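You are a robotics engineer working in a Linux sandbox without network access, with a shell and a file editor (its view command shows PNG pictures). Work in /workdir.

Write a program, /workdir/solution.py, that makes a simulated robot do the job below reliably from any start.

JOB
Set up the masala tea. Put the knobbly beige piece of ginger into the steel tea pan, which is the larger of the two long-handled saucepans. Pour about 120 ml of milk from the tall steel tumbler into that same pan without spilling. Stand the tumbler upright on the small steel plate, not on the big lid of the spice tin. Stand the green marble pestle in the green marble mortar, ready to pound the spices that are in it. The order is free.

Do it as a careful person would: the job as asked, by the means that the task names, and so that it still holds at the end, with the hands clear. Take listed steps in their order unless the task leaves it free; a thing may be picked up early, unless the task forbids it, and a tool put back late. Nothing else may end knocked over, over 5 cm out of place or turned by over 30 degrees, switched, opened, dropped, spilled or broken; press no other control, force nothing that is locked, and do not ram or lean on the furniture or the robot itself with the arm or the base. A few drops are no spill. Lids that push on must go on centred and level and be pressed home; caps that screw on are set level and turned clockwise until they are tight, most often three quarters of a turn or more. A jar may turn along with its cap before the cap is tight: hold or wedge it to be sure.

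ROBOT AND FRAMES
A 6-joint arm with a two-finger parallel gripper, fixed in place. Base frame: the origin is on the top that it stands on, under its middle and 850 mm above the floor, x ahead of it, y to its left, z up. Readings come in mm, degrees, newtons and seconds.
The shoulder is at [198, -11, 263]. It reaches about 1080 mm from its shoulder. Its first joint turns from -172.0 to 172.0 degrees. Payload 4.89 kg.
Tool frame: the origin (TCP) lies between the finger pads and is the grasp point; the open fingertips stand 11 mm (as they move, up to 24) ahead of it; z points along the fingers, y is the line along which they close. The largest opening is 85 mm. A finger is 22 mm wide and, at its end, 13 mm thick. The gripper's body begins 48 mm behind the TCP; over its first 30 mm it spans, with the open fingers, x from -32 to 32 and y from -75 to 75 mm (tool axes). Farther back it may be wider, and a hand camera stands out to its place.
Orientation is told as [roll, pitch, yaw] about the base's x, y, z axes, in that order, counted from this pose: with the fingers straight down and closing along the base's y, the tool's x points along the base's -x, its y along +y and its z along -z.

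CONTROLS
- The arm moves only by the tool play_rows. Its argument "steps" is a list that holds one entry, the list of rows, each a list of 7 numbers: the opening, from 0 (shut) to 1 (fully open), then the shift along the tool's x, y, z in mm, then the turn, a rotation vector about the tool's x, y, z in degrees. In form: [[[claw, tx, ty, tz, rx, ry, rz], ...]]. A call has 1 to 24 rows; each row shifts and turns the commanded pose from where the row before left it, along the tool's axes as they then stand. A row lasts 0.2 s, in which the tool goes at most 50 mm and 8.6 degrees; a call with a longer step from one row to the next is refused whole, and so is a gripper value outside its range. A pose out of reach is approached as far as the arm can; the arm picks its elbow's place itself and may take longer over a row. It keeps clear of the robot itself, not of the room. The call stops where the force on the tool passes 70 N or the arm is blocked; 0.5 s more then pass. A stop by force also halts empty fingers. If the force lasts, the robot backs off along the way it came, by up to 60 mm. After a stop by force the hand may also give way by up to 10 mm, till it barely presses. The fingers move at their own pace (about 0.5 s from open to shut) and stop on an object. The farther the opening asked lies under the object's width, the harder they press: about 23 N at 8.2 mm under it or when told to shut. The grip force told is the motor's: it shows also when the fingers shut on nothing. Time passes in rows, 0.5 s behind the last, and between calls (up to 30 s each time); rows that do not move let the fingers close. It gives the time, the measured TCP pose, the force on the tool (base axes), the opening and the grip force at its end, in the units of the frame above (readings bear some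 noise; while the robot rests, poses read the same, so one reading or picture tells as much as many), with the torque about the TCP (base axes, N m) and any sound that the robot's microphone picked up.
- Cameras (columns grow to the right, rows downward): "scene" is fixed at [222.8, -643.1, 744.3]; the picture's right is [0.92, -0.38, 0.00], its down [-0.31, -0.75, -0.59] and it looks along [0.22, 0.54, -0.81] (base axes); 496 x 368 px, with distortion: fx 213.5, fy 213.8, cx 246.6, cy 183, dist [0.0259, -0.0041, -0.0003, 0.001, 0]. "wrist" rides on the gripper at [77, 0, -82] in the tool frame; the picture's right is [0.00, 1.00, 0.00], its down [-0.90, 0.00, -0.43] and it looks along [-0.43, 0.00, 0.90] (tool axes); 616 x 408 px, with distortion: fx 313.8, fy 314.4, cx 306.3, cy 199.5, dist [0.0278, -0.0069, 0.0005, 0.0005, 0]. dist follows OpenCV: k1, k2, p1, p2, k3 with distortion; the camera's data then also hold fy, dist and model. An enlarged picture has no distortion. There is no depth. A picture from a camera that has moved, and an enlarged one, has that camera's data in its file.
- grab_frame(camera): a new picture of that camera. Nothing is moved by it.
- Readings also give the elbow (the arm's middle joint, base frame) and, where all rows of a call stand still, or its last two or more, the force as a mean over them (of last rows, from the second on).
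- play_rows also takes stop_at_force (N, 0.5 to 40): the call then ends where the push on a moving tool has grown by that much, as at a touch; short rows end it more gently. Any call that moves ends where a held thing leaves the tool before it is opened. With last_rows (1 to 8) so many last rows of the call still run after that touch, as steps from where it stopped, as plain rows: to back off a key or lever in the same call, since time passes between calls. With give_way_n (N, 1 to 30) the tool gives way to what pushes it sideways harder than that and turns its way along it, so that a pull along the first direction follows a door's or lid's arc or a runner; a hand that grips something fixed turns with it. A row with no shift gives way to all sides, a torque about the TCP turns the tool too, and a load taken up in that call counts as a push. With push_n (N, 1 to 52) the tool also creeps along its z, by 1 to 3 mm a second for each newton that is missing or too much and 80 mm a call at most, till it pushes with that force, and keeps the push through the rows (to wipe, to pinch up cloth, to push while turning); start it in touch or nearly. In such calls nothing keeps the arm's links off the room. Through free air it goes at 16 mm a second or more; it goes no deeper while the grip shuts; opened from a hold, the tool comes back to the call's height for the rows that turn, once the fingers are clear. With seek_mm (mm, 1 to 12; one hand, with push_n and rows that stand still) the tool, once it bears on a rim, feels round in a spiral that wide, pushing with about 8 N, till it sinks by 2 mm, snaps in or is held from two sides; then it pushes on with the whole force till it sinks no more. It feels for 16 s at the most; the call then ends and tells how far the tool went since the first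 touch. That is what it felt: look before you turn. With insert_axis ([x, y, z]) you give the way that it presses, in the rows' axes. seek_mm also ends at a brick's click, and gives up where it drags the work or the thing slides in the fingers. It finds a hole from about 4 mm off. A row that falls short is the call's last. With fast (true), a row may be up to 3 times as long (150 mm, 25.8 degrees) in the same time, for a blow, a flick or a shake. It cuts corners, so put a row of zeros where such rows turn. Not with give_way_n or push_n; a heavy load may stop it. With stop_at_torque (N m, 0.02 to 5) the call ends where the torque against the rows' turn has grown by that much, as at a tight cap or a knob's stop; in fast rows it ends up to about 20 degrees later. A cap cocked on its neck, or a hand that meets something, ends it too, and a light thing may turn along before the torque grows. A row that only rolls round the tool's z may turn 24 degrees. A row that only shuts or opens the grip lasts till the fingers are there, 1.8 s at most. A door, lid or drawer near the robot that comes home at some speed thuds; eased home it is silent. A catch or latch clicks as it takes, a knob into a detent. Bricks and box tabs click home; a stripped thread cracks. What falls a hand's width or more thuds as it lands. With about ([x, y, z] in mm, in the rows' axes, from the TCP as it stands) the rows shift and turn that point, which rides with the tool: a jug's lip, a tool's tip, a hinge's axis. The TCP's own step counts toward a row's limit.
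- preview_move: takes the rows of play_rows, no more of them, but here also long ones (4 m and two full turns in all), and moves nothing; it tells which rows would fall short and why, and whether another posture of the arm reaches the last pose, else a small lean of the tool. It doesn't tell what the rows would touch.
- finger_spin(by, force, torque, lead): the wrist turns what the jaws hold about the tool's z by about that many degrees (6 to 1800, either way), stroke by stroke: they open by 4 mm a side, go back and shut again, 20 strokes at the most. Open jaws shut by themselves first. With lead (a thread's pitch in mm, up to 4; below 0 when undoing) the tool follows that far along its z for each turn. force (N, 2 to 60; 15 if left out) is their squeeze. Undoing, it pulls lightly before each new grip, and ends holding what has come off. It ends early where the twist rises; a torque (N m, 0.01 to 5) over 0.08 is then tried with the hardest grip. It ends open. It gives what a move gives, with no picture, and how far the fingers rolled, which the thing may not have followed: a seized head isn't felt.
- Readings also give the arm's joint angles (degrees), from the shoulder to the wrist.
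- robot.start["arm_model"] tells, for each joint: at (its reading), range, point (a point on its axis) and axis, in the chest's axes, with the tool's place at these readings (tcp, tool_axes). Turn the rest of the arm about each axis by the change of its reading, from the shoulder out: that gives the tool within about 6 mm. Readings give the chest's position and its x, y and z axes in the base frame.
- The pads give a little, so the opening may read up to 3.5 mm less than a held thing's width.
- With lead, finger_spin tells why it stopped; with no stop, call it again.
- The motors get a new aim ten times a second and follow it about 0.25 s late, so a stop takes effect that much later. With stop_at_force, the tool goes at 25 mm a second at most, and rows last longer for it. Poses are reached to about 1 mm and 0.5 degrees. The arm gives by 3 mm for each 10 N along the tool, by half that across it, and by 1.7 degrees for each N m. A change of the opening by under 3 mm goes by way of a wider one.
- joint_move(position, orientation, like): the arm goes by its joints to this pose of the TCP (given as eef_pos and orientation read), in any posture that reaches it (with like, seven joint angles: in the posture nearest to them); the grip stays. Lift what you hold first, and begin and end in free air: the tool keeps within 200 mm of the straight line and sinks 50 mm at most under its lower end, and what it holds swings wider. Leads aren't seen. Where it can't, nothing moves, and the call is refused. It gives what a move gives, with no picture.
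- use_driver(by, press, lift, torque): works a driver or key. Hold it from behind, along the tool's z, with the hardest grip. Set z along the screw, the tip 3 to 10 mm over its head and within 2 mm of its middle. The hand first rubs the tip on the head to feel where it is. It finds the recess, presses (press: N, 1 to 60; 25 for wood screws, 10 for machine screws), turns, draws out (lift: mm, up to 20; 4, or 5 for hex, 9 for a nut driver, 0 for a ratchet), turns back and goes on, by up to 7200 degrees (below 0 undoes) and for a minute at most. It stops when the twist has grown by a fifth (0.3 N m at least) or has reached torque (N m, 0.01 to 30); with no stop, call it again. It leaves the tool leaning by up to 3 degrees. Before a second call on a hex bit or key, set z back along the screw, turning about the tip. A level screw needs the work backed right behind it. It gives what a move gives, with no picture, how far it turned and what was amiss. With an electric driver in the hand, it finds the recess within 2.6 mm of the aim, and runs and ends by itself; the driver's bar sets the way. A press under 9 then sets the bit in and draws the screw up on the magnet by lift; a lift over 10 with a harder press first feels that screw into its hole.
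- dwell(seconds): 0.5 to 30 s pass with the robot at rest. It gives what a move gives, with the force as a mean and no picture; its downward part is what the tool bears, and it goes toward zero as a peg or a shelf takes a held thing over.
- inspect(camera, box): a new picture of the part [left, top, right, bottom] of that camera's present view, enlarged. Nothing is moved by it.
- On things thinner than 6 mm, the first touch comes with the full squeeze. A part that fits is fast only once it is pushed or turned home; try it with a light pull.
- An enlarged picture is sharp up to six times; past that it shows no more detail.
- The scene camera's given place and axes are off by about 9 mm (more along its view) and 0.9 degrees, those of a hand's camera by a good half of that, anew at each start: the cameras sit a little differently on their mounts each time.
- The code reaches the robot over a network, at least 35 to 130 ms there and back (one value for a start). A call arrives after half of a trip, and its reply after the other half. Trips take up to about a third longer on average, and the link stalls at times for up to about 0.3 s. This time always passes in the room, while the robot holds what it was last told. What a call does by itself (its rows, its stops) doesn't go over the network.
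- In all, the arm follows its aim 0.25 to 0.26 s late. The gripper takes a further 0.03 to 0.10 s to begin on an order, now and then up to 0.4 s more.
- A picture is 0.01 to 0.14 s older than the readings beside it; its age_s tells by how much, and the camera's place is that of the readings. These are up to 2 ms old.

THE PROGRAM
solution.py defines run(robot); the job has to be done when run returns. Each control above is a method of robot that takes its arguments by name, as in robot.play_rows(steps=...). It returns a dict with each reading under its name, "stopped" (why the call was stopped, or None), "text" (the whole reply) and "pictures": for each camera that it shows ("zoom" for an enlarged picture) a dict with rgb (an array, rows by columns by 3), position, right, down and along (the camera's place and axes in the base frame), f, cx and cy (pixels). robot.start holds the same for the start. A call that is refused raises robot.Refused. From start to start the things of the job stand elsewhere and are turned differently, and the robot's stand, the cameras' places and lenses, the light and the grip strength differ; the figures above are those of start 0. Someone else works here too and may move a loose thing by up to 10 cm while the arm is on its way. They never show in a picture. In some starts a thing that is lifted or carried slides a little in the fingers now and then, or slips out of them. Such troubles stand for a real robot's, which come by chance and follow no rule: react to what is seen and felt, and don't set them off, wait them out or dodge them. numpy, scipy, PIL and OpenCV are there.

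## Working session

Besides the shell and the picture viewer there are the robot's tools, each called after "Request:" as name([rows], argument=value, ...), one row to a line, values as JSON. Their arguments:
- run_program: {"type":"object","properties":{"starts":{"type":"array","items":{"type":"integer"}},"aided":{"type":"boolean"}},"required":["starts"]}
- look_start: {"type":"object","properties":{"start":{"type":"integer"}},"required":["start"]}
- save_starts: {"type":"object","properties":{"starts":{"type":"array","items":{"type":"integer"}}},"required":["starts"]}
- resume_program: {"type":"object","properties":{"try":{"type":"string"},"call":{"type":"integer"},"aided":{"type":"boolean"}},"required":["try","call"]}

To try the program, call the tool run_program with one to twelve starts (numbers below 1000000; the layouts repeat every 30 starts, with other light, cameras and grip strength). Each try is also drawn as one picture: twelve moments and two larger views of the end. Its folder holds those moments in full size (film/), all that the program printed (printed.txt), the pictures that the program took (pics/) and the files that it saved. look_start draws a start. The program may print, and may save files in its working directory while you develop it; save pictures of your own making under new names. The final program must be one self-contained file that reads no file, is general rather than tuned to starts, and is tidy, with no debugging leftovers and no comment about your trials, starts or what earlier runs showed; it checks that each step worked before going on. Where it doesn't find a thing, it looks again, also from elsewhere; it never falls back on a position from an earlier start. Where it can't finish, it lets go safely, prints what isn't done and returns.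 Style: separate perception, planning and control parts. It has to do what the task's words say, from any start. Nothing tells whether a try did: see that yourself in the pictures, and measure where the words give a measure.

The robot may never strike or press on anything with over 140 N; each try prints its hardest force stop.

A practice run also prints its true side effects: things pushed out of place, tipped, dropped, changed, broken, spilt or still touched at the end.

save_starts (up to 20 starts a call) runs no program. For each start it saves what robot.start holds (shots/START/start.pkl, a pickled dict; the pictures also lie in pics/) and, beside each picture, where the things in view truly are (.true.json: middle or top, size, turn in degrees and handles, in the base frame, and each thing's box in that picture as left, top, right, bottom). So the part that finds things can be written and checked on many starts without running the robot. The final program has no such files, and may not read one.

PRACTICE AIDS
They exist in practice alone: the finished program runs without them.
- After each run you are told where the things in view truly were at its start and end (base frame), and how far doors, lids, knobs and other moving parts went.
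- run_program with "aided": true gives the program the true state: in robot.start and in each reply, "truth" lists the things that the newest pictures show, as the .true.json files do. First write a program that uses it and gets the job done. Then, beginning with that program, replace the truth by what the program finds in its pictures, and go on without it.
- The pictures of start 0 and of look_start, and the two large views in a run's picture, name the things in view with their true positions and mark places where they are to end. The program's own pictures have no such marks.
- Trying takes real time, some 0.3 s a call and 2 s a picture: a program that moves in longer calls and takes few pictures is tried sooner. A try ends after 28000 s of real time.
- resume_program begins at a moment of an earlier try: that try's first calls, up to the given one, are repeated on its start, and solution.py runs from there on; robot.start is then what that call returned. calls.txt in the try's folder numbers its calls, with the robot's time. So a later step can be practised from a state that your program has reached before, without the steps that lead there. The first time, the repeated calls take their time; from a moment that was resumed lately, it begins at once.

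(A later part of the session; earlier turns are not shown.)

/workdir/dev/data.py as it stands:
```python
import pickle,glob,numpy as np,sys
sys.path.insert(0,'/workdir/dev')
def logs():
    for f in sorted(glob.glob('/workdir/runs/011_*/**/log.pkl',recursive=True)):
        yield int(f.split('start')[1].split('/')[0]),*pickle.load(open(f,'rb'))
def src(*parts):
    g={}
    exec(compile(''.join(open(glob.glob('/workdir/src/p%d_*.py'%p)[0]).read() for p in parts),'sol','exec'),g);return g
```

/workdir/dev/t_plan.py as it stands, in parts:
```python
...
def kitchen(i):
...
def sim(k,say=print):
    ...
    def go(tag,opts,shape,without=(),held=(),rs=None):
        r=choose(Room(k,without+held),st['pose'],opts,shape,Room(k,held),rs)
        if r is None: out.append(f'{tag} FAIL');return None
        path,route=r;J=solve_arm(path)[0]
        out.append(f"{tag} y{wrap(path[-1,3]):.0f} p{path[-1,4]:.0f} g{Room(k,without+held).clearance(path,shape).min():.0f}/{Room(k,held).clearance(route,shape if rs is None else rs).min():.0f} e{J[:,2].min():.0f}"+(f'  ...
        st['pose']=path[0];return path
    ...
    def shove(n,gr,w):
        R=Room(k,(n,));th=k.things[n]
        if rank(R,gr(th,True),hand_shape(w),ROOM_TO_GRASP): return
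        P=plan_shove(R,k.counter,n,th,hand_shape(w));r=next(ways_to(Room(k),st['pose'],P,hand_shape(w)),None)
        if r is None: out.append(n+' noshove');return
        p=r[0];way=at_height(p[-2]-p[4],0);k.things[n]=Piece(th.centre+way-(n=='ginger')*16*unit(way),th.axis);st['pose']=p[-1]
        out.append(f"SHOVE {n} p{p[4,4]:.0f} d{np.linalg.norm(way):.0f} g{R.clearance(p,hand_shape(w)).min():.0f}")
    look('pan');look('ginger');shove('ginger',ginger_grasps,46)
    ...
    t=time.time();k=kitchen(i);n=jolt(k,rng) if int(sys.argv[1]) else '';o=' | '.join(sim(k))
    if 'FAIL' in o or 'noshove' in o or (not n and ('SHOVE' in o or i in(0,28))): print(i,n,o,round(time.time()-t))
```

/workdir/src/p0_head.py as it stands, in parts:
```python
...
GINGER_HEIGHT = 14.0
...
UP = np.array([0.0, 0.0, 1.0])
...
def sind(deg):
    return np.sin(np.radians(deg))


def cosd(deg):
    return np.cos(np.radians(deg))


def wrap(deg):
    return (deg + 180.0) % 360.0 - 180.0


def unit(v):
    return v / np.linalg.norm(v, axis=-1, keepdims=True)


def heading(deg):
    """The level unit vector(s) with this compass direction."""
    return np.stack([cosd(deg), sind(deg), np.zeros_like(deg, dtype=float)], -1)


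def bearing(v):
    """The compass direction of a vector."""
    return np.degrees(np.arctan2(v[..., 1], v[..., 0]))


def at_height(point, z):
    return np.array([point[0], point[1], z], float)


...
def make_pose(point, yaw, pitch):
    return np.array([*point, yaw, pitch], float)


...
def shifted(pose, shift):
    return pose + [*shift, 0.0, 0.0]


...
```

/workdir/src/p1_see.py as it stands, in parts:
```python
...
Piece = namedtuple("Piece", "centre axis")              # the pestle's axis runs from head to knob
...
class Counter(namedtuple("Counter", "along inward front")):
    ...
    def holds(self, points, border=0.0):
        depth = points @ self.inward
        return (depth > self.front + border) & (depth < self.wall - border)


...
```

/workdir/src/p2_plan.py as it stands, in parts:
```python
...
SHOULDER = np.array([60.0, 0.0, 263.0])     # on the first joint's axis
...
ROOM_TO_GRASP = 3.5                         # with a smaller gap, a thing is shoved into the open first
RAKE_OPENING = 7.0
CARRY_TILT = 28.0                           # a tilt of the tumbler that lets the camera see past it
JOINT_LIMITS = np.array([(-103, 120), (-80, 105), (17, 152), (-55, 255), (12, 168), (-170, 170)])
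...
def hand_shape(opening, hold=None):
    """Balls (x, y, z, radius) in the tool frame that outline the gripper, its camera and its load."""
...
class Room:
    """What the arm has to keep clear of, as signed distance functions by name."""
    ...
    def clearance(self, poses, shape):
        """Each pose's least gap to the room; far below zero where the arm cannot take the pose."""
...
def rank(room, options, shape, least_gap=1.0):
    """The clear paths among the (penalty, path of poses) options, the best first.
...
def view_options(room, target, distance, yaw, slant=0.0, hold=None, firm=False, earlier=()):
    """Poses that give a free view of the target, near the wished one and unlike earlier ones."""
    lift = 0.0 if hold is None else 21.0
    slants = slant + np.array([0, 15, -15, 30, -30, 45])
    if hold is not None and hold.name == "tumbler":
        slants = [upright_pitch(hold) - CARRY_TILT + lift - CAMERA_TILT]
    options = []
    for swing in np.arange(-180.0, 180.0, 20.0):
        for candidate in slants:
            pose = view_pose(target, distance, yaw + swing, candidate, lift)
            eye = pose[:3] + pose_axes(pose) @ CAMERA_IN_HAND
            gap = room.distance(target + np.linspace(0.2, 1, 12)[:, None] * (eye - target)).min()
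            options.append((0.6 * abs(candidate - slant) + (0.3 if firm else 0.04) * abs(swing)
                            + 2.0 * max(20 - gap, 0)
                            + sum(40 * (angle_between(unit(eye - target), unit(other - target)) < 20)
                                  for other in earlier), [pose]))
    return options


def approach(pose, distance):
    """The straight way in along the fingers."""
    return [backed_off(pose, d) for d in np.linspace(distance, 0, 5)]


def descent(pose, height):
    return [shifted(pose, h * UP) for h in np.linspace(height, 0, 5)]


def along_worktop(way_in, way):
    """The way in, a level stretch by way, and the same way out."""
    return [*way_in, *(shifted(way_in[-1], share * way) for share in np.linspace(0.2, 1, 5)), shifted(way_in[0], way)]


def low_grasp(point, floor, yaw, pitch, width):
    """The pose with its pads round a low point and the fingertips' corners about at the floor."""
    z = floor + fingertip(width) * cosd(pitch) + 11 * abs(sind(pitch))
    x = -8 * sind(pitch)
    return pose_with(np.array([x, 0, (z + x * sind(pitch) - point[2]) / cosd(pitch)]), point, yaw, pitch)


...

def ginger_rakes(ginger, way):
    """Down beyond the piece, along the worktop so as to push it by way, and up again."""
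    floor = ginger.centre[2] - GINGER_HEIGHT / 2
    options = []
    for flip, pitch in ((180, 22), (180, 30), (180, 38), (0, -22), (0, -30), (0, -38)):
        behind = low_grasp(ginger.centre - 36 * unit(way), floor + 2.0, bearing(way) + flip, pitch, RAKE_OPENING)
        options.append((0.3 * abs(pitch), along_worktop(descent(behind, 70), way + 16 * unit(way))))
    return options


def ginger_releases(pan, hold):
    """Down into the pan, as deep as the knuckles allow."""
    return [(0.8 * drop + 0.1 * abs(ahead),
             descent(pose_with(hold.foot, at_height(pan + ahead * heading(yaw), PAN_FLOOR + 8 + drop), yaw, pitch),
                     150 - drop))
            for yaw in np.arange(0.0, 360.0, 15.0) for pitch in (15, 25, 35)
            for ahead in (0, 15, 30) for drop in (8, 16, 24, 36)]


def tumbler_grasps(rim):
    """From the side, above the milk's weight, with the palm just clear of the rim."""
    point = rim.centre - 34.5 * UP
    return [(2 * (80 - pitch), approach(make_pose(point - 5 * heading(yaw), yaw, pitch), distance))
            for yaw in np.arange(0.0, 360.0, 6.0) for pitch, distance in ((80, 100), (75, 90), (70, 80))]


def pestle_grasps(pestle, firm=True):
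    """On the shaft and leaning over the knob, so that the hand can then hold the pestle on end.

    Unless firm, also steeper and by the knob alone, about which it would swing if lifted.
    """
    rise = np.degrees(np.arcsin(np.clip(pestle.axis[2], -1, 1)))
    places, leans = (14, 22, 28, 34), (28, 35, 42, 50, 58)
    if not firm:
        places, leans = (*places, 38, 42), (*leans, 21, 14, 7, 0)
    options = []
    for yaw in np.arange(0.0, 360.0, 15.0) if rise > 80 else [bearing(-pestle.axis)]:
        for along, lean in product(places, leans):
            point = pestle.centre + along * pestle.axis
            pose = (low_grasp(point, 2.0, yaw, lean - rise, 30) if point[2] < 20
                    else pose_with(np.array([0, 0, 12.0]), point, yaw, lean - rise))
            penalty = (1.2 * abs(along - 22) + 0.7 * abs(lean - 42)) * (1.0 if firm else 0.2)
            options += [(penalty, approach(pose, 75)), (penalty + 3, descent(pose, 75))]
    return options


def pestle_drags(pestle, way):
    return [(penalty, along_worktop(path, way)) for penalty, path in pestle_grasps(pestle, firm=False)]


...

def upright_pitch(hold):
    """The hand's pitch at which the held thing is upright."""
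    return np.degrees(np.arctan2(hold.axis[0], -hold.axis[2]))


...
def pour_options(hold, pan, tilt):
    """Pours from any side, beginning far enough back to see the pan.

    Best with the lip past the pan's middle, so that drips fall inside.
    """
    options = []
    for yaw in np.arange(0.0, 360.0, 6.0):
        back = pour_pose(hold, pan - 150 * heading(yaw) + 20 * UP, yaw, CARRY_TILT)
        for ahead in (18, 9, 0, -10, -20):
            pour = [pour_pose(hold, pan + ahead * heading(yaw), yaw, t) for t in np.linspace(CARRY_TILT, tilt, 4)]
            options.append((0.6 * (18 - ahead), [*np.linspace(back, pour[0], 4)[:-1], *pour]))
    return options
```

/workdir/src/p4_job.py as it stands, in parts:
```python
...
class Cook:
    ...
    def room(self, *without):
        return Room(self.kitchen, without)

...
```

View /workdir/pics/m.png

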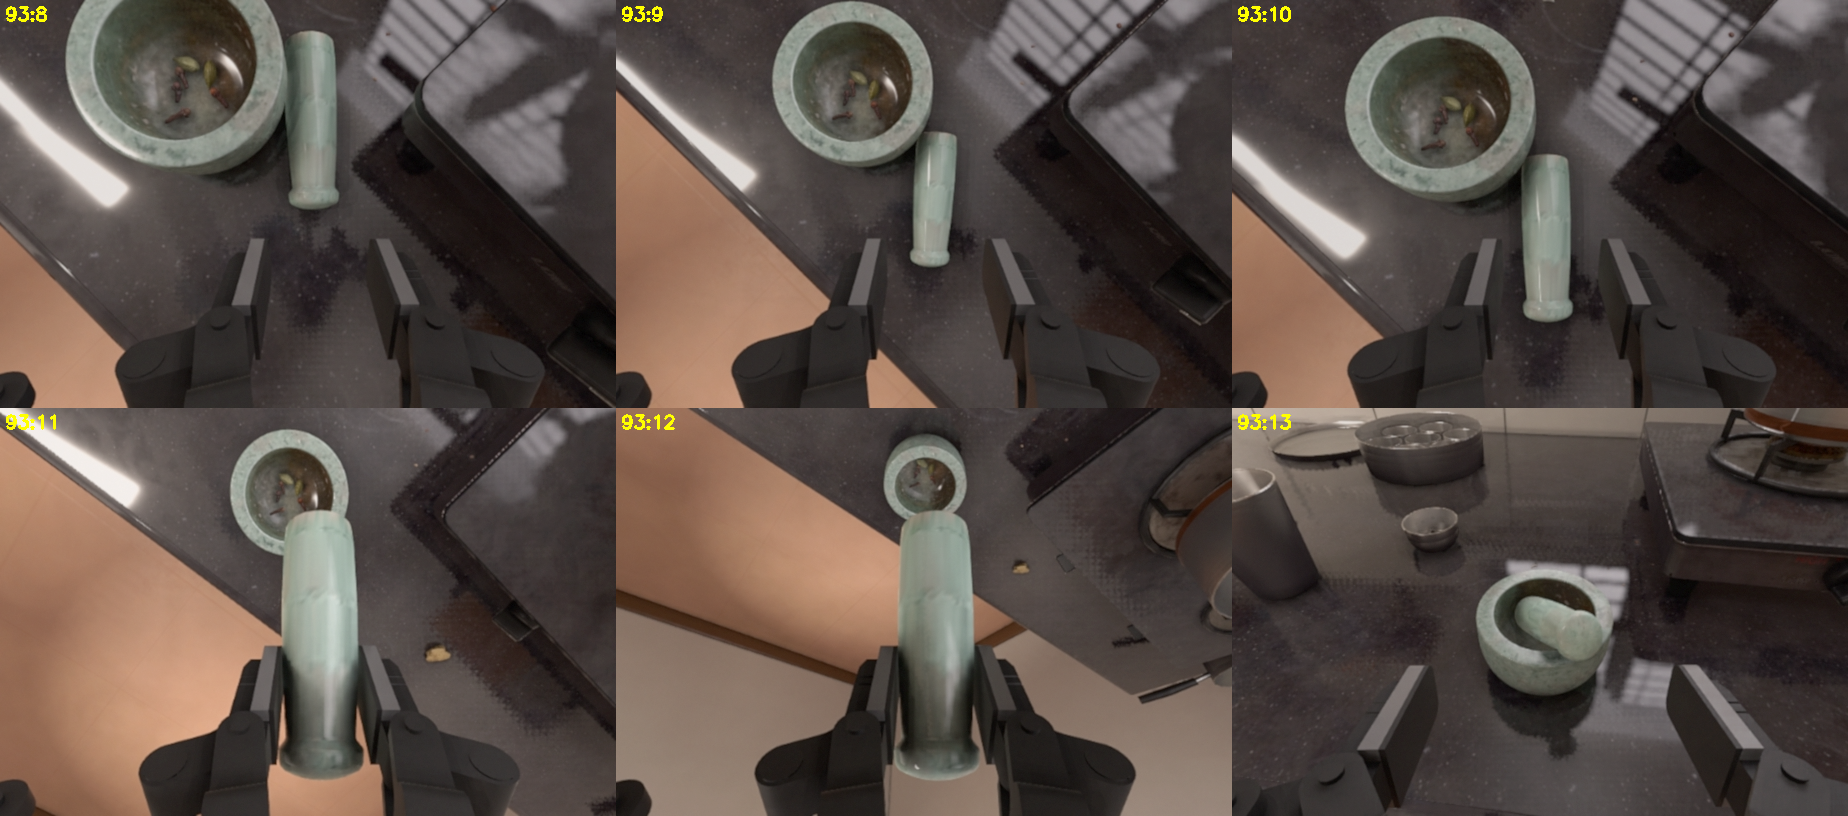

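```bash
cd /workdir; for r in runs/016_start92 runs/016_start93 runs/016_start94 runs/013_start6[1-9] runs/013_start7?; do echo == $r; grep -E "find_held_tumbler|pour_once|take tumbler|take_tumbler" $r/dbg.txt | sed -e 's/find_held_tumbler hold foot//' | cut -c1-100 | tr '\n' '|' | cut -c1-1500; echo; done
```

```text
== runs/016_start92
[104] take tumbler [ 208.5 -293.9   70.   108.    80. ] w71.6 hold foot[-67.6   0.3  17.1] up79.7|[108] [-67.7  -0.   17.4] up79.4 0.91 pic18|[108] take_tumbler milk 203|[110] [-67.7  -0.   17.4] up79.4 0.91 pic19|[120] [-67.7   0.   18.6] up79.0 0.81 pic21|[125] [-67.8   0.   18.6] up78.9 0.83 pic22|[133] pour_once asked 120 extra 0.0 got 47 total 47|[135] [-63.9  -0.   31.9] up69.4 0.96 pic23|[143] [-63.4  -0.   32.4] up69.0 0.88 pic25|[147] [-64.4  -0.   31.4] up69.8 0.93 pic26|[155] pour_once asked 73 extra 0.0 got 51 total 98|[157] [-63.3  -0.   33. ] up68.7 0.88 pic27|[165] [-63.6  -0.   33.4] up68.6 0.95 pic29|[169] [-63.7  -0.   31.7] up69.5 0.95 pic30|[177] pour_once asked 22 extra 0.0 got 3 total 101|[179] [-63.4  -0.   33.3] up68.6 0.92 pic31|[185] [-63.2  -0.   34. ] up68.2 0.97 pic32|[229] take tumbler [ 208.2 -292.    70.   108.    80. ] w72.8 hold foot[-67.4  -0.1  16.7] up80.1|[233] [-67.2  -0.   16.1] up79.8 0.91 pic39|[233] take_tumbler milk 93|[235] [-67.2  -0.   16.2] up79.8 0.91 pic40|[245] [-67.1   0.   16.9] up79.3 0.80 pic42|[250] [-67.8   0.   17.7] up79.2 0.86 pic43|[258] pour_once asked 19 extra 0.0 got 15 total 116|[267] [-67.3   0.   18.3] up78.7 0.89 pic45|

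== runs/016_start93
[107] take tumbler [ 320.8 -258.4   70.    66.    80. ] w72.7 hold foot[-68.8   0.7  17. ] up80.1|[111] [-68.1  -0.   16.7] up79.8 0.83 pic18|[111] take_tumbler milk 202|[113] [-68.1  -0.   16.5] up79.8 0.84 pic19|[122] [-68.9  -0.   15.6] up79.1 0.81 pic21|[126] [-69.1  -0.   16.1] up79.1 0.86 pic22|[134] pour_once asked 120 extra 0.0 got 122 total 122|[143] [-66.   0.  21.] up77.2 0.76 pic24|

== runs/016_start94
[104] take tumbler [366.5   6.8  70.  108.   80. ] w72.9 hold foot[-67.9   0.8  16.5] up80.0|[108] [-67.8   0.   19. ] up79.0 0.85 pic18|[108] take_tumbler milk 199|[110] [-67.7   0.   19. ] up79.0 0.84 pic19|[118] [-68.1  -0.   18.1] up79.2 0.84 pic21|[123] [-68.1  -0.   18.4] up79.1 0.84 pic22|[132] pour_once asked 120 extra 0.0 got 115 total 115|[141] [-67.6  -0.   21.5] up77.5 0.85 pic24|

== runs/013_start61
[128] take tumbler [ 371.  -345.3   70.    42.    80. ] w72.0 hold foot[-69.3   0.2  17.4] up79.8|[131] [-69.1   0.   18.1] up79.9 0.82 pic25|[131] take_tumbler milk 212|[133] [-69.1   0.   18.1] up79.9 0.82 pic26|[139] [-69.    0.   18.3] up79.5 0.81 pic28|[143] [-69.3   0.   18.3] up79.5 0.85 pic29|[150] pour_once asked 120 lag 2.0 tilt 67.0 got 97 total 97|[152] [-66.8   0.   24.7] up75.9 0.89 pic30|[159] [-67.    0.   24.9] up75.6 0.83 pic32|[164] [-67.2   0.   25.3] up75.7 0.75 pic33|[172] pour_once asked 23 lag 4.7 tilt 69.7 got 29 total 126|[180] [-58.7   0.   31.4] up70.9 0.92 pic35|

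== runs/013_start62

== runs/013_start63
[85] take tumbler [ 321.2 -260.8   70.    66.    80. ] w72.6 hold foot[-68.1  -0.2  16.4] up80.1|[88] [-68.5   0.   18.3] up80.4 0.86 pic18|[88] take_tumbler milk 198|[90] [-68.5   0.   18.3] up80.4 0.86 pic19|[96] [-68.4   0.   18.9] up79.8 0.85 pic21|[100] [-67.8   0.   18.9] up79.7 0.89 pic22|[107] pour_once asked 120 lag 2.0 tilt 69.2 got 122 total 122|[113] [-68.8   0.   20.2] up78.7 0.85 pic24|

== runs/013_start64
[80] take tumbler [367.3   7.6  70.  108.   80. ] w72.7 hold foot[-68.8   0.   17.3] up79.8|[83] [-68.8   0.   17.4] up79.7 0.91 pic18|[83] take_tumbler milk 201|[85] [-68.8   0.   17.4] up79.7 0.91 pic19|[91] [-67.6  -0.   22.3] up77.0 0.82 pic21|[95] [-68.1   0.   22.4] up77.0 0.84 pic22|[102] pour_once asked 120 lag 2.0 tilt 68.7 got 103 total 103|[104] [-66.3   0.   25.7] up75.3 0.86 pic23|[110] [-65.8   0.   26. ] up75.1 0.88 pic25|[114] [-65.9   0.   26.9] up74.3 0.78 pic26|[121] pour_once asked 17 lag 3.9 tilt 70.6 got 25 total 128|[128] [-65.    0.   27.8] up72.6 0.85 pic28|

== runs/013_start65

== runs/013_start66
[82] take tumbler [350.  -58.3  70.  102.   80. ] w70.6 hold foot[-67.8   0.1  17.4] up80.1|[85] [-67.9  -0.   15.4] up79.9 0.88 pic18|[85] take_tumbler milk 201|[87] [-67.9  -0.   15.6] up79.9 0.85 pic19|[94] [-68.4  -0.   14.9] up79.9 0.81 pic21|[99] [-66.7   0.   17.5] up78.2 0.88 pic22|[106] pour_once asked 120 lag 2.0 tilt 68.7 got 82 total 82|[108] [-63.8   0.   22.4] up74.7 0.86 pic23|[114] [-63.9   0.   23. ] up74.6 0.88 pic25|[118] [-64.1   0.   24.5] up74.1 0.82 pic26|[125] pour_once asked 38 lag 6.9 tilt 73.6 got 62 total 144|[132] [-55.   -0.   25.1] up73.9 0.88 pic28|

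== runs/013_start67
[81] take tumbler [ 362.5 -348.7   70.    48.    80. ] w70.7 hold foot[-67.8   0.6  17.3] up80.0|[84] [-67.2  -0.   18.9] up79.1 0.88 pic18|[84] take_tumbler milk 196|[86] [-67.2  -0.   18.9] up79.0 0.85 pic19|[93] [-59.7   0.   18.8] up77.5 0.90 pic21|[97] [-59.4   0.   18.7] up77.5 0.90 pic22|[105] pour_once asked 120 lag 2.0 tilt 69.5 got 127 total 127|[112] [-59.1  -0.   20.1] up77.1 0.90 pic24|

== runs/013_start68
[92] take tumbler [ 352.6 -366.1   70.    42.    80. ] w71.1 hold foot[-68.1   0.5  16.6] up80.0|[95] [-68.   -0.   18.4] up79.8 0.88 pic18|[95] take_tumbler milk 202|[97] [-67.9  -0.   18.4] up79.8 0.88 pic19|[104] [-68.2  -0.   17.7] up79.3 0.83 pic21|[108] [-68.1  -0.   19.5] up78.0 0.80 pic22|[115] pour_once asked 120 lag 2.0 tilt 68.5 got 111 total 111|[122] [-63.8  -0.   23.5] up76.2 0.85 pic24|

== runs/013_start69

== runs/013_start70
[80] take tumbler [347.3 -73.1  70.  132.   80. ] w71.6 hold foot[-68.2  -0.6  17.2] up79.9|[83] [-68.1   0.   18.1] up79.5 0.84 pic18|[83] take_tumbler milk 199|[85] [-68.1   0.   18.1] up79.6 0.84 pic19|[93] [-66.7  -0.   17.9] up79.9 0.95 pic21|[97] [-66.5  -0.   17.8] up79.9 0.91 pic22|[104] pour_once asked 120 lag 2.0 tilt 69.0 got 111 total 111|[110] [-61.6  -0.   17.2] up79.6 0.88 pic24|

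== runs/013_start71
[108] take tumbler [ 265.9 -372.    70.    36.    80. ] w72.7 hold foot[-67.8   0.4  17.2] up79.9|[111] [-67.4  -0.   17. ] up79.7 0.91 pic23|[111] take_tumbler milk 201|[113] [-67.4  -0.   17. ] up79.7 0.93 pic24|[120] [-66.9  -0.   17.8] up79.2 0.80 pic26|[125] [-67.1  -0.   17.6] up79.3 0.83 pic27|[132] pour_once asked 120 lag 2.0 tilt 68.7 got 113 total 113|[139] [-62.7   0.   21.2] up77.7 0.93 pic29|

== runs/013_start72
[114] take tumbler [355.   30.4  70.  102.   80. ] w72.8 hold foot[-67.8  -0.4  16.1] up80.2|[117] [-68.8   0.   18.6] up79.3 0.81 pic25|[117] take_tumbler milk 210|[119] [-68.8   0.   18.5] up79.3 0.82 pic26|[125] [-68.8  -0.   17.2] up79.5 0.83 pic28|[130] [-68.7  -0.   17.5] up79.3 0.90 pic29|[137] pour_once asked 120 lag 2.0 tilt 67.3 got 113 total 113|[144] [-68.6  -0.   18.9] up79.2 0.89 pic31|
```

```bash
cd /workdir; export OMP_NUM_THREADS=1 OPENBLAS_NUM_THREADS=1; cat > dev/t_gap.py <<'E'
import sys;sys.argv=['x','0'];sys.path.insert(0,'/workdir/dev')
from t_plan import *
for i in range(30):
    k=kitchen(i);p=k.things['pestle'];R=Room(k,('pestle',))
    pts=at_height(p.centre,30)+np.outer(np.linspace(-37,37,9),p.axis)
    g={n:round(float(s(pts).min()-15.4),1) for n,s in R.solids.items() if s(pts).min()<60}
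    print(i,g,'firm',len(rank(R,pestle_grasps(p),hand_shape(39),ROOM_TO_GRASP)))
E
python3 dev/t_gap.py
```

```text
0 {'mortar': 33.8} firm 16
1 {} firm 33
2 {'mortar': 36.5} firm 40
3 {'stove': 24.9, 'mortar': -2.7} firm 0
4 {'stove': 24.9} firm 8
5 {} firm 30
6 {'stove': 24.9, 'ginger': 42.2} firm 8
7 {'stove': 24.9, 'mortar': -2.7} firm 0
8 {'stove': 24.9, 'mortar': -2.7} firm 0
9 {} firm 14
10 {'stove': 24.9} firm 8
11 {'mortar': 19.4, 'ginger': 41.8} firm 19
12 {} firm 23
13 {'mortar': 39.3} firm 10
14 {'stove': 24.9} firm 4
15 {} firm 25
16 {'stove': 24.9, 'mortar': -2.7} firm 0
17 {'mortar': 38.1, 'ginger': 33.2} firm 40
18 {'stove': 24.9} firm 4
19 {'stove': 24.9} firm 4
20 {'stove': 24.9} firm 12
21 {'stove': 24.9} firm 12
22 {} firm 21
23 {} firm 16
24 {'mortar': 19.8} firm 10
25 {} firm 26
26 {} firm 14
27 {} firm 28
28 {} firm 3
29 {} firm 24
```

```bash
cd /workdir; export OMP_NUM_THREADS=1 OPENBLAS_NUM_THREADS=1; cp -r src src_v17; python3 - <<'E'
import re
p='/workdir/src/p2_plan.py';s=open(p).read()
old=s[s.index('def along_worktop'):s.index('def low_grasp')]
new='''def along_worktop(way_in, track):
    """The way in, a level stretch through the track's shifts, and the same way out."""
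    return [*way_in, *(shifted(way_in[-1], shift) for shift in track), shifted(way_in[0], track[-1])]


'''
s=s.replace(old,new)
old=s[s.index('def ginger_rakes'):s.index('def ginger_releases')]
new='''def ginger_rakes(ginger, track):
    """Down beyond the piece, along the worktop so as to push it along a straight track, and up again."""
    floor, ahead = ginger.centre[2] - GINGER_HEIGHT / 2, unit(track[-1])
    options = []
    for flip, pitch in ((180, 22), (180, 30), (180, 38), (0, -22), (0, -30), (0, -38)):
        behind = low_grasp(ginger.centre - 36 * ahead, floor + 2.0, bearing(ahead) + flip, pitch, RAKE_OPENING)
        options.append((0.3 * abs(pitch), along_worktop(descent(behind, 70), track + RAKE_RUN_UP * ahead)))
    return options


'''
s=s.replace(old,new)
old=s[s.index('def tumbler_grasps'):s.index('def pestle_grasps')]
new='''def tumbler_grasps(rim):
    """From the side, with the palm clear of the rim; best just above the milk's weight, so that it does not swing."""
    return [(2 * (80 - pitch) + 1.5 * (48 - depth),
             approach(make_pose(rim.centre - depth * UP - 5 * heading(yaw), yaw, pitch), distance))
            for yaw in np.arange(0.0, 360.0, 6.0) for depth in (48, 41, 34)
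            for pitch, distance in ((80, 100), (75, 90), (70, 80))]


'''
s=s.replace(old,new)
old=s[s.index('def pestle_drags'):s.index('def upright_pitch')]
new='''def pestle_drags(pestle, track):
    return [(penalty, along_worktop(path, track)) for penalty, path in pestle_grasps(pestle, firm=False)]


def shove_tracks(direction, curves):
    """Level shifts that lead off in about this direction: straight, or curving aside late."""
    share = np.linspace(0, 1, 9)[1:, None]
    for distance, swing, curve in product((100, 70, 140, 45, 180), (0, 15, -15, 30, -30, 45, -45), curves):
        yield distance * (share * cosd(swing) * heading(direction)
                          + share ** curve * sind(swing) * heading(direction + 90))


def plan_shove(room, counter, name, thing, shape):
    """Clear paths that rake the ginger or drag the pestle to where a firm grasp has room."""
    if name == "ginger":
        grasps, shoves, tracks = ginger_grasps, ginger_rakes, shove_tracks(bearing(SHOULDER - thing.centre), [1])
        body = thing.centre[None]
    else:
        grasps, shoves, tracks = pestle_grasps, pestle_drags, shove_tracks(bearing(thing.axis), [1, 3])
        body = at_height(thing.centre, 30) + np.outer(np.linspace(-42, 42, 8), thing.axis)
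    least = min(room.distance(body).min() - 1, 18)
    tracks = [track for track in tracks
              if counter.holds(body + track[-1], 28).all() and room.distance(body + track[-1]).min() > 21
              and room.distance(body + track[:, None]).min() > least]
    for gap, track in product((6.0, 4.0, 1.0), tracks):
        paths = rank(room, shoves(thing, track), shape, gap)
        if paths and all(rank(room, grasps(Piece(thing.centre + share * track[-1], thing.axis), True), shape, 6.0)
                         for share in (0.85, 1.15)):
            return paths
    return []


'''
s=s.replace(old,new)
s=s.replace("RAKE_OPENING = 7.0\n","RAKE_OPENING, RAKE_RUN_UP = 7.0, 16.0\n")
s=s.replace('''    lift = 0.0 if hold is None else 21.0
    slants = slant + np.array([0, 15, -15, 30, -30, 45])
    if hold is not None and hold.name == "tumbler":
''','''    lift = 0.0 if hold is None else 21.0
    slants = slant + np.array([0, 15, -15, 30, -30, 45])
    if hold is not None and hold.name == "tumbler":
        lift = 23.5
''')
s=s.replace("pan - 150 * heading(yaw) + 20 * UP","pan - 175 * heading(yaw) + 20 * UP")
open(p,'w').write(s)
p='/workdir/dev/t_plan.py';s=open(p).read()
s=s.replace('''f"{tag} y{wrap(path[-1,3]):.0f}''','''f"{tag} z{path[-1,2]:.0f} y{wrap(path[-1,3]):.0f}''').replace("or i in(0,28)","or i in(0,28) or len(sys.argv)>2").replace('d{np.linalg.norm(way):.0f} g','d{np.linalg.norm(way):.0f} a{wrap(bearing(way)-bearing(th.axis)):.0f} g')
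open(p,'w').write(s)
E
time python3 dev/t_plan.py 0 all | sed -e 's/gin z[^|]*| rel[^|]*| //'
```

```text
0  tum z70 y42 p80 g9/40 e96 | pour z276 y-24 p6 g14/37 e28 a9 | plate z96 y72 p80 g40/34 e110 | pes z28 y156 p35 g59/49 e39 s25 | mor z156 y144 p-55 g23/20 e129 4
1  SHOVE ginger p-30 d116 a-179 g54 | tum z56 y42 p80 g33/37 e98 | pour z272 y-24 p6 g13/31 e31 a18 | plate z82 y60 p80 g25/34 e114 | pes z27 y-17 p42 g72/39 e123 s25 | mor z166 y78 p-48 g22/20 e116 4
2  tum z56 y108 p80 g61/38 e78 | pour z272 y-24 p6 g13/39 e31 a18 | plate z82 y60 p80 g19/34 e114 | pes z27 y55 p42 g20/39 e80 s25 | mor z166 y108 p-48 g22/20 e134 3
3  tum z56 y78 p80 g91/48 e88 | pour z272 y-24 p6 g13/58 e31 a18 | plate z82 y90 p80 g26/33 e112 | SHOVE pestle p21 d100 a-15 g3 | pes z28 y91 p28 g61/49 e27 s25 | mor z145 y-114 p-62 g24/20 e36 14
4  tum z56 y120 p80 g136/35 e101 | pour z272 y24 p6 g13/69 e35 a18 | plate z82 y144 p80 g26/33 e115 | pes z27 y136 p42 g6/9 e43 s31 | mor z172 y48 p-48 g28/20 e41 3
5  SHOVE ginger p38 d116 a90 g27 | tum z56 y108 p80 g61/42 e80 | pour z272 y-24 p6 g13/26 e31 a18 | plate z82 y78 p80 g23/34 e94 | pes z27 y-26 p42 g47/39 e114 s25 | mor z166 y84 p-48 g22/20 e110 4
6  tum z56 y102 p80 g111/34 e105 | pour z272 y24 p6 g13/69 e35 a18 | plate z82 y90 p80 g26/34 e133 | pes z27 y136 p42 g6/9 e43 s31 | mor z172 y36 p-48 g28/20 e39 3
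7  tum z56 y48 p80 g71/35 e92 | pour z272 y-24 p6 g13/58 e31 a18 | plate z82 y90 p80 g26/34 e107 | SHOVE pestle p21 d100 a-15 g3 | pes z28 y91 p28 g61/49 e27 s25 | mor z145 y-114 p-62 g24/20 e36 14
8  tum z56 y42 p80 g78/37 e94 | pour z272 y-24 p6 g13/58 e31 a18 | plate z82 y72 p80 g26/34 e110 | SHOVE pestle p21 d100 a-15 g3 | pes z28 y91 p28 g61/49 e27 s25 | mor z145 y-114 p-62 g24/20 e36 14
9  tum z56 y60 p80 g39/41 e89 | pour z272 y-6 p6 g13/41 e48 a18 | plate z82 y72 p80 g26/34 e117 | pes z28 y110 p35 g82/49 e37 s25 | mor z156 y-120 p-55 g23/20 e74 4
10  tum z56 y132 p80 g133/51 e90 | pour z272 y24 p6 g13/69 e35 a18 | plate z82 y144 p80 g26/34 e118 | pes z27 y136 p42 g6/9 e43 s31 | mor z172 y144 p-48 g28/20 e125 3
11  tum z56 y60 p80 g89/35 e78 | pour z272 y-24 p6 g13/54 e31 a18 | plate z82 y72 p80 g26/34 e114 | pes z27 y110 p42 g51/49 e34 s25 | mor z166 y84 p-48 g22/20 e118 3
12  SHOVE ginger p-38 d116 a-107 g12 | tum z56 y102 p80 g82/38 e116 | pour z272 y24 p6 g13/56 e35 a18 | plate z82 y120 p80 g26/34 e116 | pes z27 y-158 p42 g46/49 e40 s25 | mor z166 y144 p-48 g22/20 e118 4
13  SHOVE ginger p-30 d116 a-90 g55 | tum z56 y48 p80 g29/35 e93 | pour z272 y-24 p6 g13/57 e31 a18 | plate z82 y72 p80 g26/34 e136 | pes z28 y28 p28 g12/34 e99 s25 | mor z145 y90 p-62 g24/20 e120 4
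14  tum z56 y90 p80 g65/36 e77 | pour z272 y-24 p6 g13/58 e31 a18 | plate z82 y72 p80 g26/33 e121 | pes z27 y91 p42 g6/9 e32 s31 | mor z172 y-132 p-48 g28/20 e61 3
15  tum z56 y96 p80 g101/40 e68 | pour z272 y-24 p6 g13/58 e31 a18 | plate z82 y72 p80 g26/34 e107 | pes z27 y-106 p42 g17/35 e115 s25 | mor z166 y72 p-48 g22/20 e92 4
16  tum z56 y114 p80 g70/41 e79 | pour z272 y-24 p6 g13/32 e31 a18 | plate z82 y90 p80 g26/33 e88 | SHOVE pestle p21 d100 a-15 g3 | pes z28 y91 p28 g61/49 e27 s25 | mor z145 y-114 p-62 g24/20 e36 15
17  tum z56 y84 p80 g57/41 e79 | pour z272 y-24 p6 g13/58 e31 a18 | plate z82 y60 p80 g26/34 e113 | pes z27 y57 p42 g8/39 e55 s25 | mor z166 y0 p-48 g22/20 e64 4
18  tum z56 y66 p80 g60/44 e82 | pour z272 y-24 p6 g13/58 e31 a18 | plate z82 y60 p80 g26/33 e128 | pes z27 y91 p42 g6/9 e32 s31 | mor z172 y-132 p-48 g28/20 e78 3
19  tum z56 y90 p80 g78/36 e74 | pour z272 y-24 p6 g13/58 e31 a18 | plate z82 y66 p80 g26/33 e107 | pes z27 y91 p42 g6/9 e32 s31 | mor z172 y78 p-48 g28/20 e120 4
20  tum z56 y42 p80 g38/40 e103 | pour z272 y-6 p6 g13/67 e48 a18 | plate z82 y84 p80 g26/34 e112 | pes z27 y91 p42 g7/36 e36 s31 | mor z172 y-132 p-48 g28/20 e73 4
21  tum z56 y60 p80 g5/27 e95 | pour z272 y-6 p6 g13/31 e48 a18 | plate z82 y60 p80 g26/34 e118 | pes z27 y91 p42 g7/32 e36 s31 | mor z172 y-120 p-48 g28/20 e85 6
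22  tum z56 y60 p80 g84/33 e70 | pour z272 y-24 p6 g13/58 e31 a18 | plate z82 y72 p80 g26/34 e113 | pes z27 y16 p42 g52/39 e119 s25 | mor z166 y72 p-48 g22/20 e96 5
23  tum z56 y90 p80 g45/40 e82 | pour z272 y-24 p6 g13/43 e31 a18 | plate z82 y60 p80 g26/33 e108 | pes z27 y-21 p42 g21/39 e134 s25 | mor z166 y-132 p-48 g22/20 e66 4
24  SHOVE ginger p-38 d116 a106 g12 | tum z56 y138 p80 g36/43 e82 | pour z272 y-24 p6 g13/58 e31 a18 | plate z82 y66 p80 g26/33 e114 | pes z28 y135 p28 g75/49 e42 s25 | mor z145 y-120 p-62 g24/20 e48 5
25  SHOVE ginger p38 d116 a16 g15 | tum z56 y96 p80 g64/43 e78 | pour z272 y-24 p6 g13/41 e31 a18 | plate z82 y66 p80 g20/34 e109 | pes z27 y133 p42 g16/21 e46 s25 | mor z166 y0 p-48 g22/20 e46 4
26  tum z56 y120 p80 g131/30 e90 | pour z272 y24 p6 g13/69 e35 a18 | plate z82 y156 p80 g26/24 e114 | pes z28 y-149 p35 g67/49 e36 s25 | mor z156 y144 p-55 g23/20 e124 5
27  tum z56 y72 p80 g55/33 e93 | pour z272 y-6 p6 g13/59 e48 a18 | plate z82 y72 p80 g26/34 e116 | pes z27 y21 p42 g19/38 e113 s25 | mor z166 y84 p-48 g22/20 e117 5
28  tum z56 y54 p80 g43/34 e78 | pour z272 y-24 p6 g13/58 e31 a18 | plate z82 y72 p80 g26/34 e106 | pes z27 y-121 p42 g13/18 e94 s31 | mor z172 y0 p-48 g28/20 e53 11
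29  tum z56 y162 p80 g45/38 e86 | pour z272 y-24 p6 g13/51 e31 a18 | plate z82 y72 p80 g26/34 e113 | pes z27 y109 p42 g19/41 e42 s25 | mor z166 y0 p-48 g22/20 e55 4
real	2m48.829s
user	2m42.158s
sys	0m6.557s
```

```bash
cd /workdir; export OMP_NUM_THREADS=1 OPENBLAS_NUM_THREADS=1; cat > dev/t_gap.py <<'E'
import sys;sys.argv=['x','0'];sys.path.insert(0,'/workdir/dev')
from t_plan import *
k=kitchen(3);th=k.things['pestle'];R=Room(k,('pestle',));sh=hand_shape(39)
body = at_height(th.centre, 30) + np.outer(np.linspace(-42, 42, 8), th.axis);share = np.linspace(0, 1, 9)[1:, None];d=bearing(th.axis)
print(R.distance(body).min())
for dist,sw,cv in product((70,85,100,120),(0,-8,-15,-22,-30),(1,2,3)):
    tr=dist * (share * cosd(sw) * heading(d)+ share ** cv * sind(sw) * heading(d + 90))
    a=R.distance(body+tr[:,None]).min();b=R.distance(body+tr[-1]).min()
    if a<9: continue
    P=rank(R,pestle_drags(th,tr),sh,0)
    G=[rank(R,pestle_grasps(Piece(th.centre+s*tr[-1],th.axis)),sh,6) for s in(.85,1,1.15)]
    print(dist,sw,cv,f'{a:.1f} {b:.1f}',k.counter.holds(body+tr[-1],28).all(),len(P),[(int(p[4,4]),int((p[4,:3]-th.centre)@th.axis),round(R.clearance(p,sh).min(),1),int(R.clearance(p,sh).argmin())) for p in P[:3]],[(len(g),int(g[0][-1,4]) if g else 0) for g in G])
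E
python3 dev/t_gap.py | sed 's/np.float64//g'
```

```text
12.716852738866677
70 0 1 12.6 29.2 True 6 [(21, 43, (2.7), 4), (28, 44, (3.5), 2), (21, 43, (2.7), 4)] [(7, 28), (4, 28), (3, 28)]
70 0 2 12.6 29.2 True 6 [(21, 43, (2.7), 4), (28, 44, (3.5), 2), (21, 43, (2.7), 4)] [(7, 28), (4, 28), (3, 28)]
70 0 3 12.6 29.2 True 6 [(21, 43, (2.7), 4), (28, 44, (3.5), 2), (21, 43, (2.7), 4)] [(7, 28), (4, 28), (3, 28)]
70 -8 1 9.2 21.2 True 6 [(21, 43, (2.7), 4), (28, 44, (3.5), 2), (21, 43, (2.7), 4)] [(9, 28), (6, 28), (4, 28)]
70 -8 2 11.5 21.2 True 6 [(21, 43, (2.7), 4), (28, 44, (3.5), 2), (21, 43, (2.7), 4)] [(9, 28), (6, 28), (4, 28)]
70 -8 3 12.3 21.2 True 6 [(21, 43, (2.7), 4), (28, 44, (3.5), 2), (21, 43, (2.7), 4)] [(9, 28), (6, 28), (4, 28)]
70 -15 2 9.4 14.0 True 6 [(28, 44, (3.5), 2), (21, 43, (2.7), 4), (21, 43, (2.7), 4)] [(11, 28), (8, 28), (6, 28)]
70 -15 3 11.7 14.0 True 6 [(28, 44, (3.5), 2), (21, 43, (2.7), 4), (21, 43, (2.7), 4)] [(11, 28), (8, 28), (6, 28)]
85 0 1 12.6 39.1 True 2 [(21, 43, (2.7), 4), (21, 39, (0.0), 4)] [(4, 28), (3, 28), (1, 28)]
85 0 2 12.6 39.1 True 2 [(21, 43, (2.7), 4), (21, 39, (0.0), 4)] [(4, 28), (3, 28), (1, 28)]
85 0 3 12.6 39.1 True 2 [(21, 43, (2.7), 4), (21, 39, (0.0), 4)] [(4, 28), (3, 28), (1, 28)]
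85 -8 1 9.1 30.4 True 4 [(21, 43, (2.7), 4), (21, 43, (2.7), 4), (21, 39, (0.0), 4)] [(6, 28), (4, 28), (2, 28)]
85 -8 2 11.9 30.4 True 4 [(21, 43, (2.7), 4), (21, 43, (2.7), 4), (21, 39, (0.0), 4)] [(6, 28), (4, 28), (2, 28)]
85 -8 3 12.5 30.4 True 4 [(21, 43, (2.7), 4), (21, 43, (2.7), 4), (21, 39, (0.0), 4)] [(6, 28), (4, 28), (2, 28)]
85 -15 2 10.3 22.6 True 6 [(21, 43, (2.7), 4), (28, 44, (3.5), 2), (21, 43, (2.7), 4)] [(7, 28), (4, 28), (4, 28)]
85 -15 3 12.3 22.6 True 6 [(21, 43, (2.7), 4), (28, 44, (3.5), 2), (21, 43, (2.7), 4)] [(7, 28), (4, 28), (4, 28)]
85 -22 3 11.4 14.6 True 6 [(21, 43, (2.7), 4), (28, 44, (3.5), 2), (21, 43, (2.7), 4)] [(10, 28), (7, 28), (4, 28)]
100 0 1 12.7 50.2 True 2 [(21, 43, (2.7), 4), (21, 39, (0.0), 4)] [(3, 28), (0, 0), (0, 0)]
100 0 2 12.7 50.2 True 2 [(21, 43, (2.7), 4), (21, 39, (0.0), 4)] [(3, 28), (0, 0), (0, 0)]
100 0 3 12.7 50.2 True 2 [(21, 43, (2.7), 4), (21, 39, (0.0), 4)] [(3, 28), (0, 0), (0, 0)]
100 -8 1 9.3 41.2 True 2 [(21, 43, (2.7), 4), (21, 39, (0.0), 4)] [(4, 28), (2, 28), (0, 0)]
100 -8 2 11.9 41.2 True 2 [(21, 43, (2.7), 4), (21, 39, (0.0), 4)] [(4, 28), (2, 28), (0, 0)]
100 -8 3 12.5 41.2 True 2 [(21, 43, (2.7), 4), (21, 39, (0.0), 4)] [(4, 28), (2, 28), (0, 0)]
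100 -15 2 10.9 33.1 True 3 [(21, 43, (2.7), 4), (21, 39, (0.0), 4), (21, 39, (0.0), 4)] [(4, 28), (3, 28), (1, 28)]
100 -15 3 12.3 33.1 True 3 [(21, 43, (2.7), 4), (21, 39, (0.0), 4), (21, 39, (0.0), 4)] [(4, 28), (3, 28), (1, 28)]
100 -22 3 12.1 24.8 True 6 [(21, 43, (2.7), 4), (28, 44, (3.5), 2), (21, 43, (2.7), 4)] [(7, 28), (4, 28), (3, 28)]
100 -30 3 10.0 15.3 True 6 [(28, 44, (3.5), 2), (21, 43, (2.7), 4), (21, 43, (2.7), 4)] [(11, 28), (8, 28), (6, 28)]
120 0 1 12.9 61.3 True 0 [] [(0, 0), (0, 0), (0, 0)]
120 0 2 12.9 61.3 True 0 [] [(0, 0), (0, 0), (0, 0)]
120 0 3 12.9 61.3 True 0 [] [(0, 0), (0, 0), (0, 0)]
120 -8 1 9.1 57.1 True 0 [] [(1, 28), (0, 0), (0, 0)]
120 -8 2 12.2 57.1 True 0 [] [(1, 28), (0, 0), (0, 0)]
120 -8 3 12.9 57.1 True 0 [] [(1, 28), (0, 0), (0, 0)]
120 -15 2 11.2 48.8 True 2 [(21, 43, (2.7), 4), (21, 39, (0.0), 4)] [(3, 28), (1, 28), (0, 0)]
120 -15 3 12.7 48.8 True 2 [(21, 43, (2.7), 4), (21, 39, (0.0), 4)] [(3, 28), (1, 28), (0, 0)]
120 -22 2 9.9 40.5 True 2 [(21, 43, (2.7), 4), (21, 39, (0.0), 4)] [(4, 28), (3, 28), (1, 28)]
120 -22 3 12.3 40.5 True 2 [(21, 43, (2.7), 4), (21, 39, (0.0), 4)] [(4, 28), (3, 28), (1, 28)]
120 -30 3 11.9 31.2 True 6 [(21, 43, (2.7), 4), (28, 44, (3.5), 2), (21, 43, (2.7), 4)] [(7, 28), (4, 28), (4, 28)]
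```

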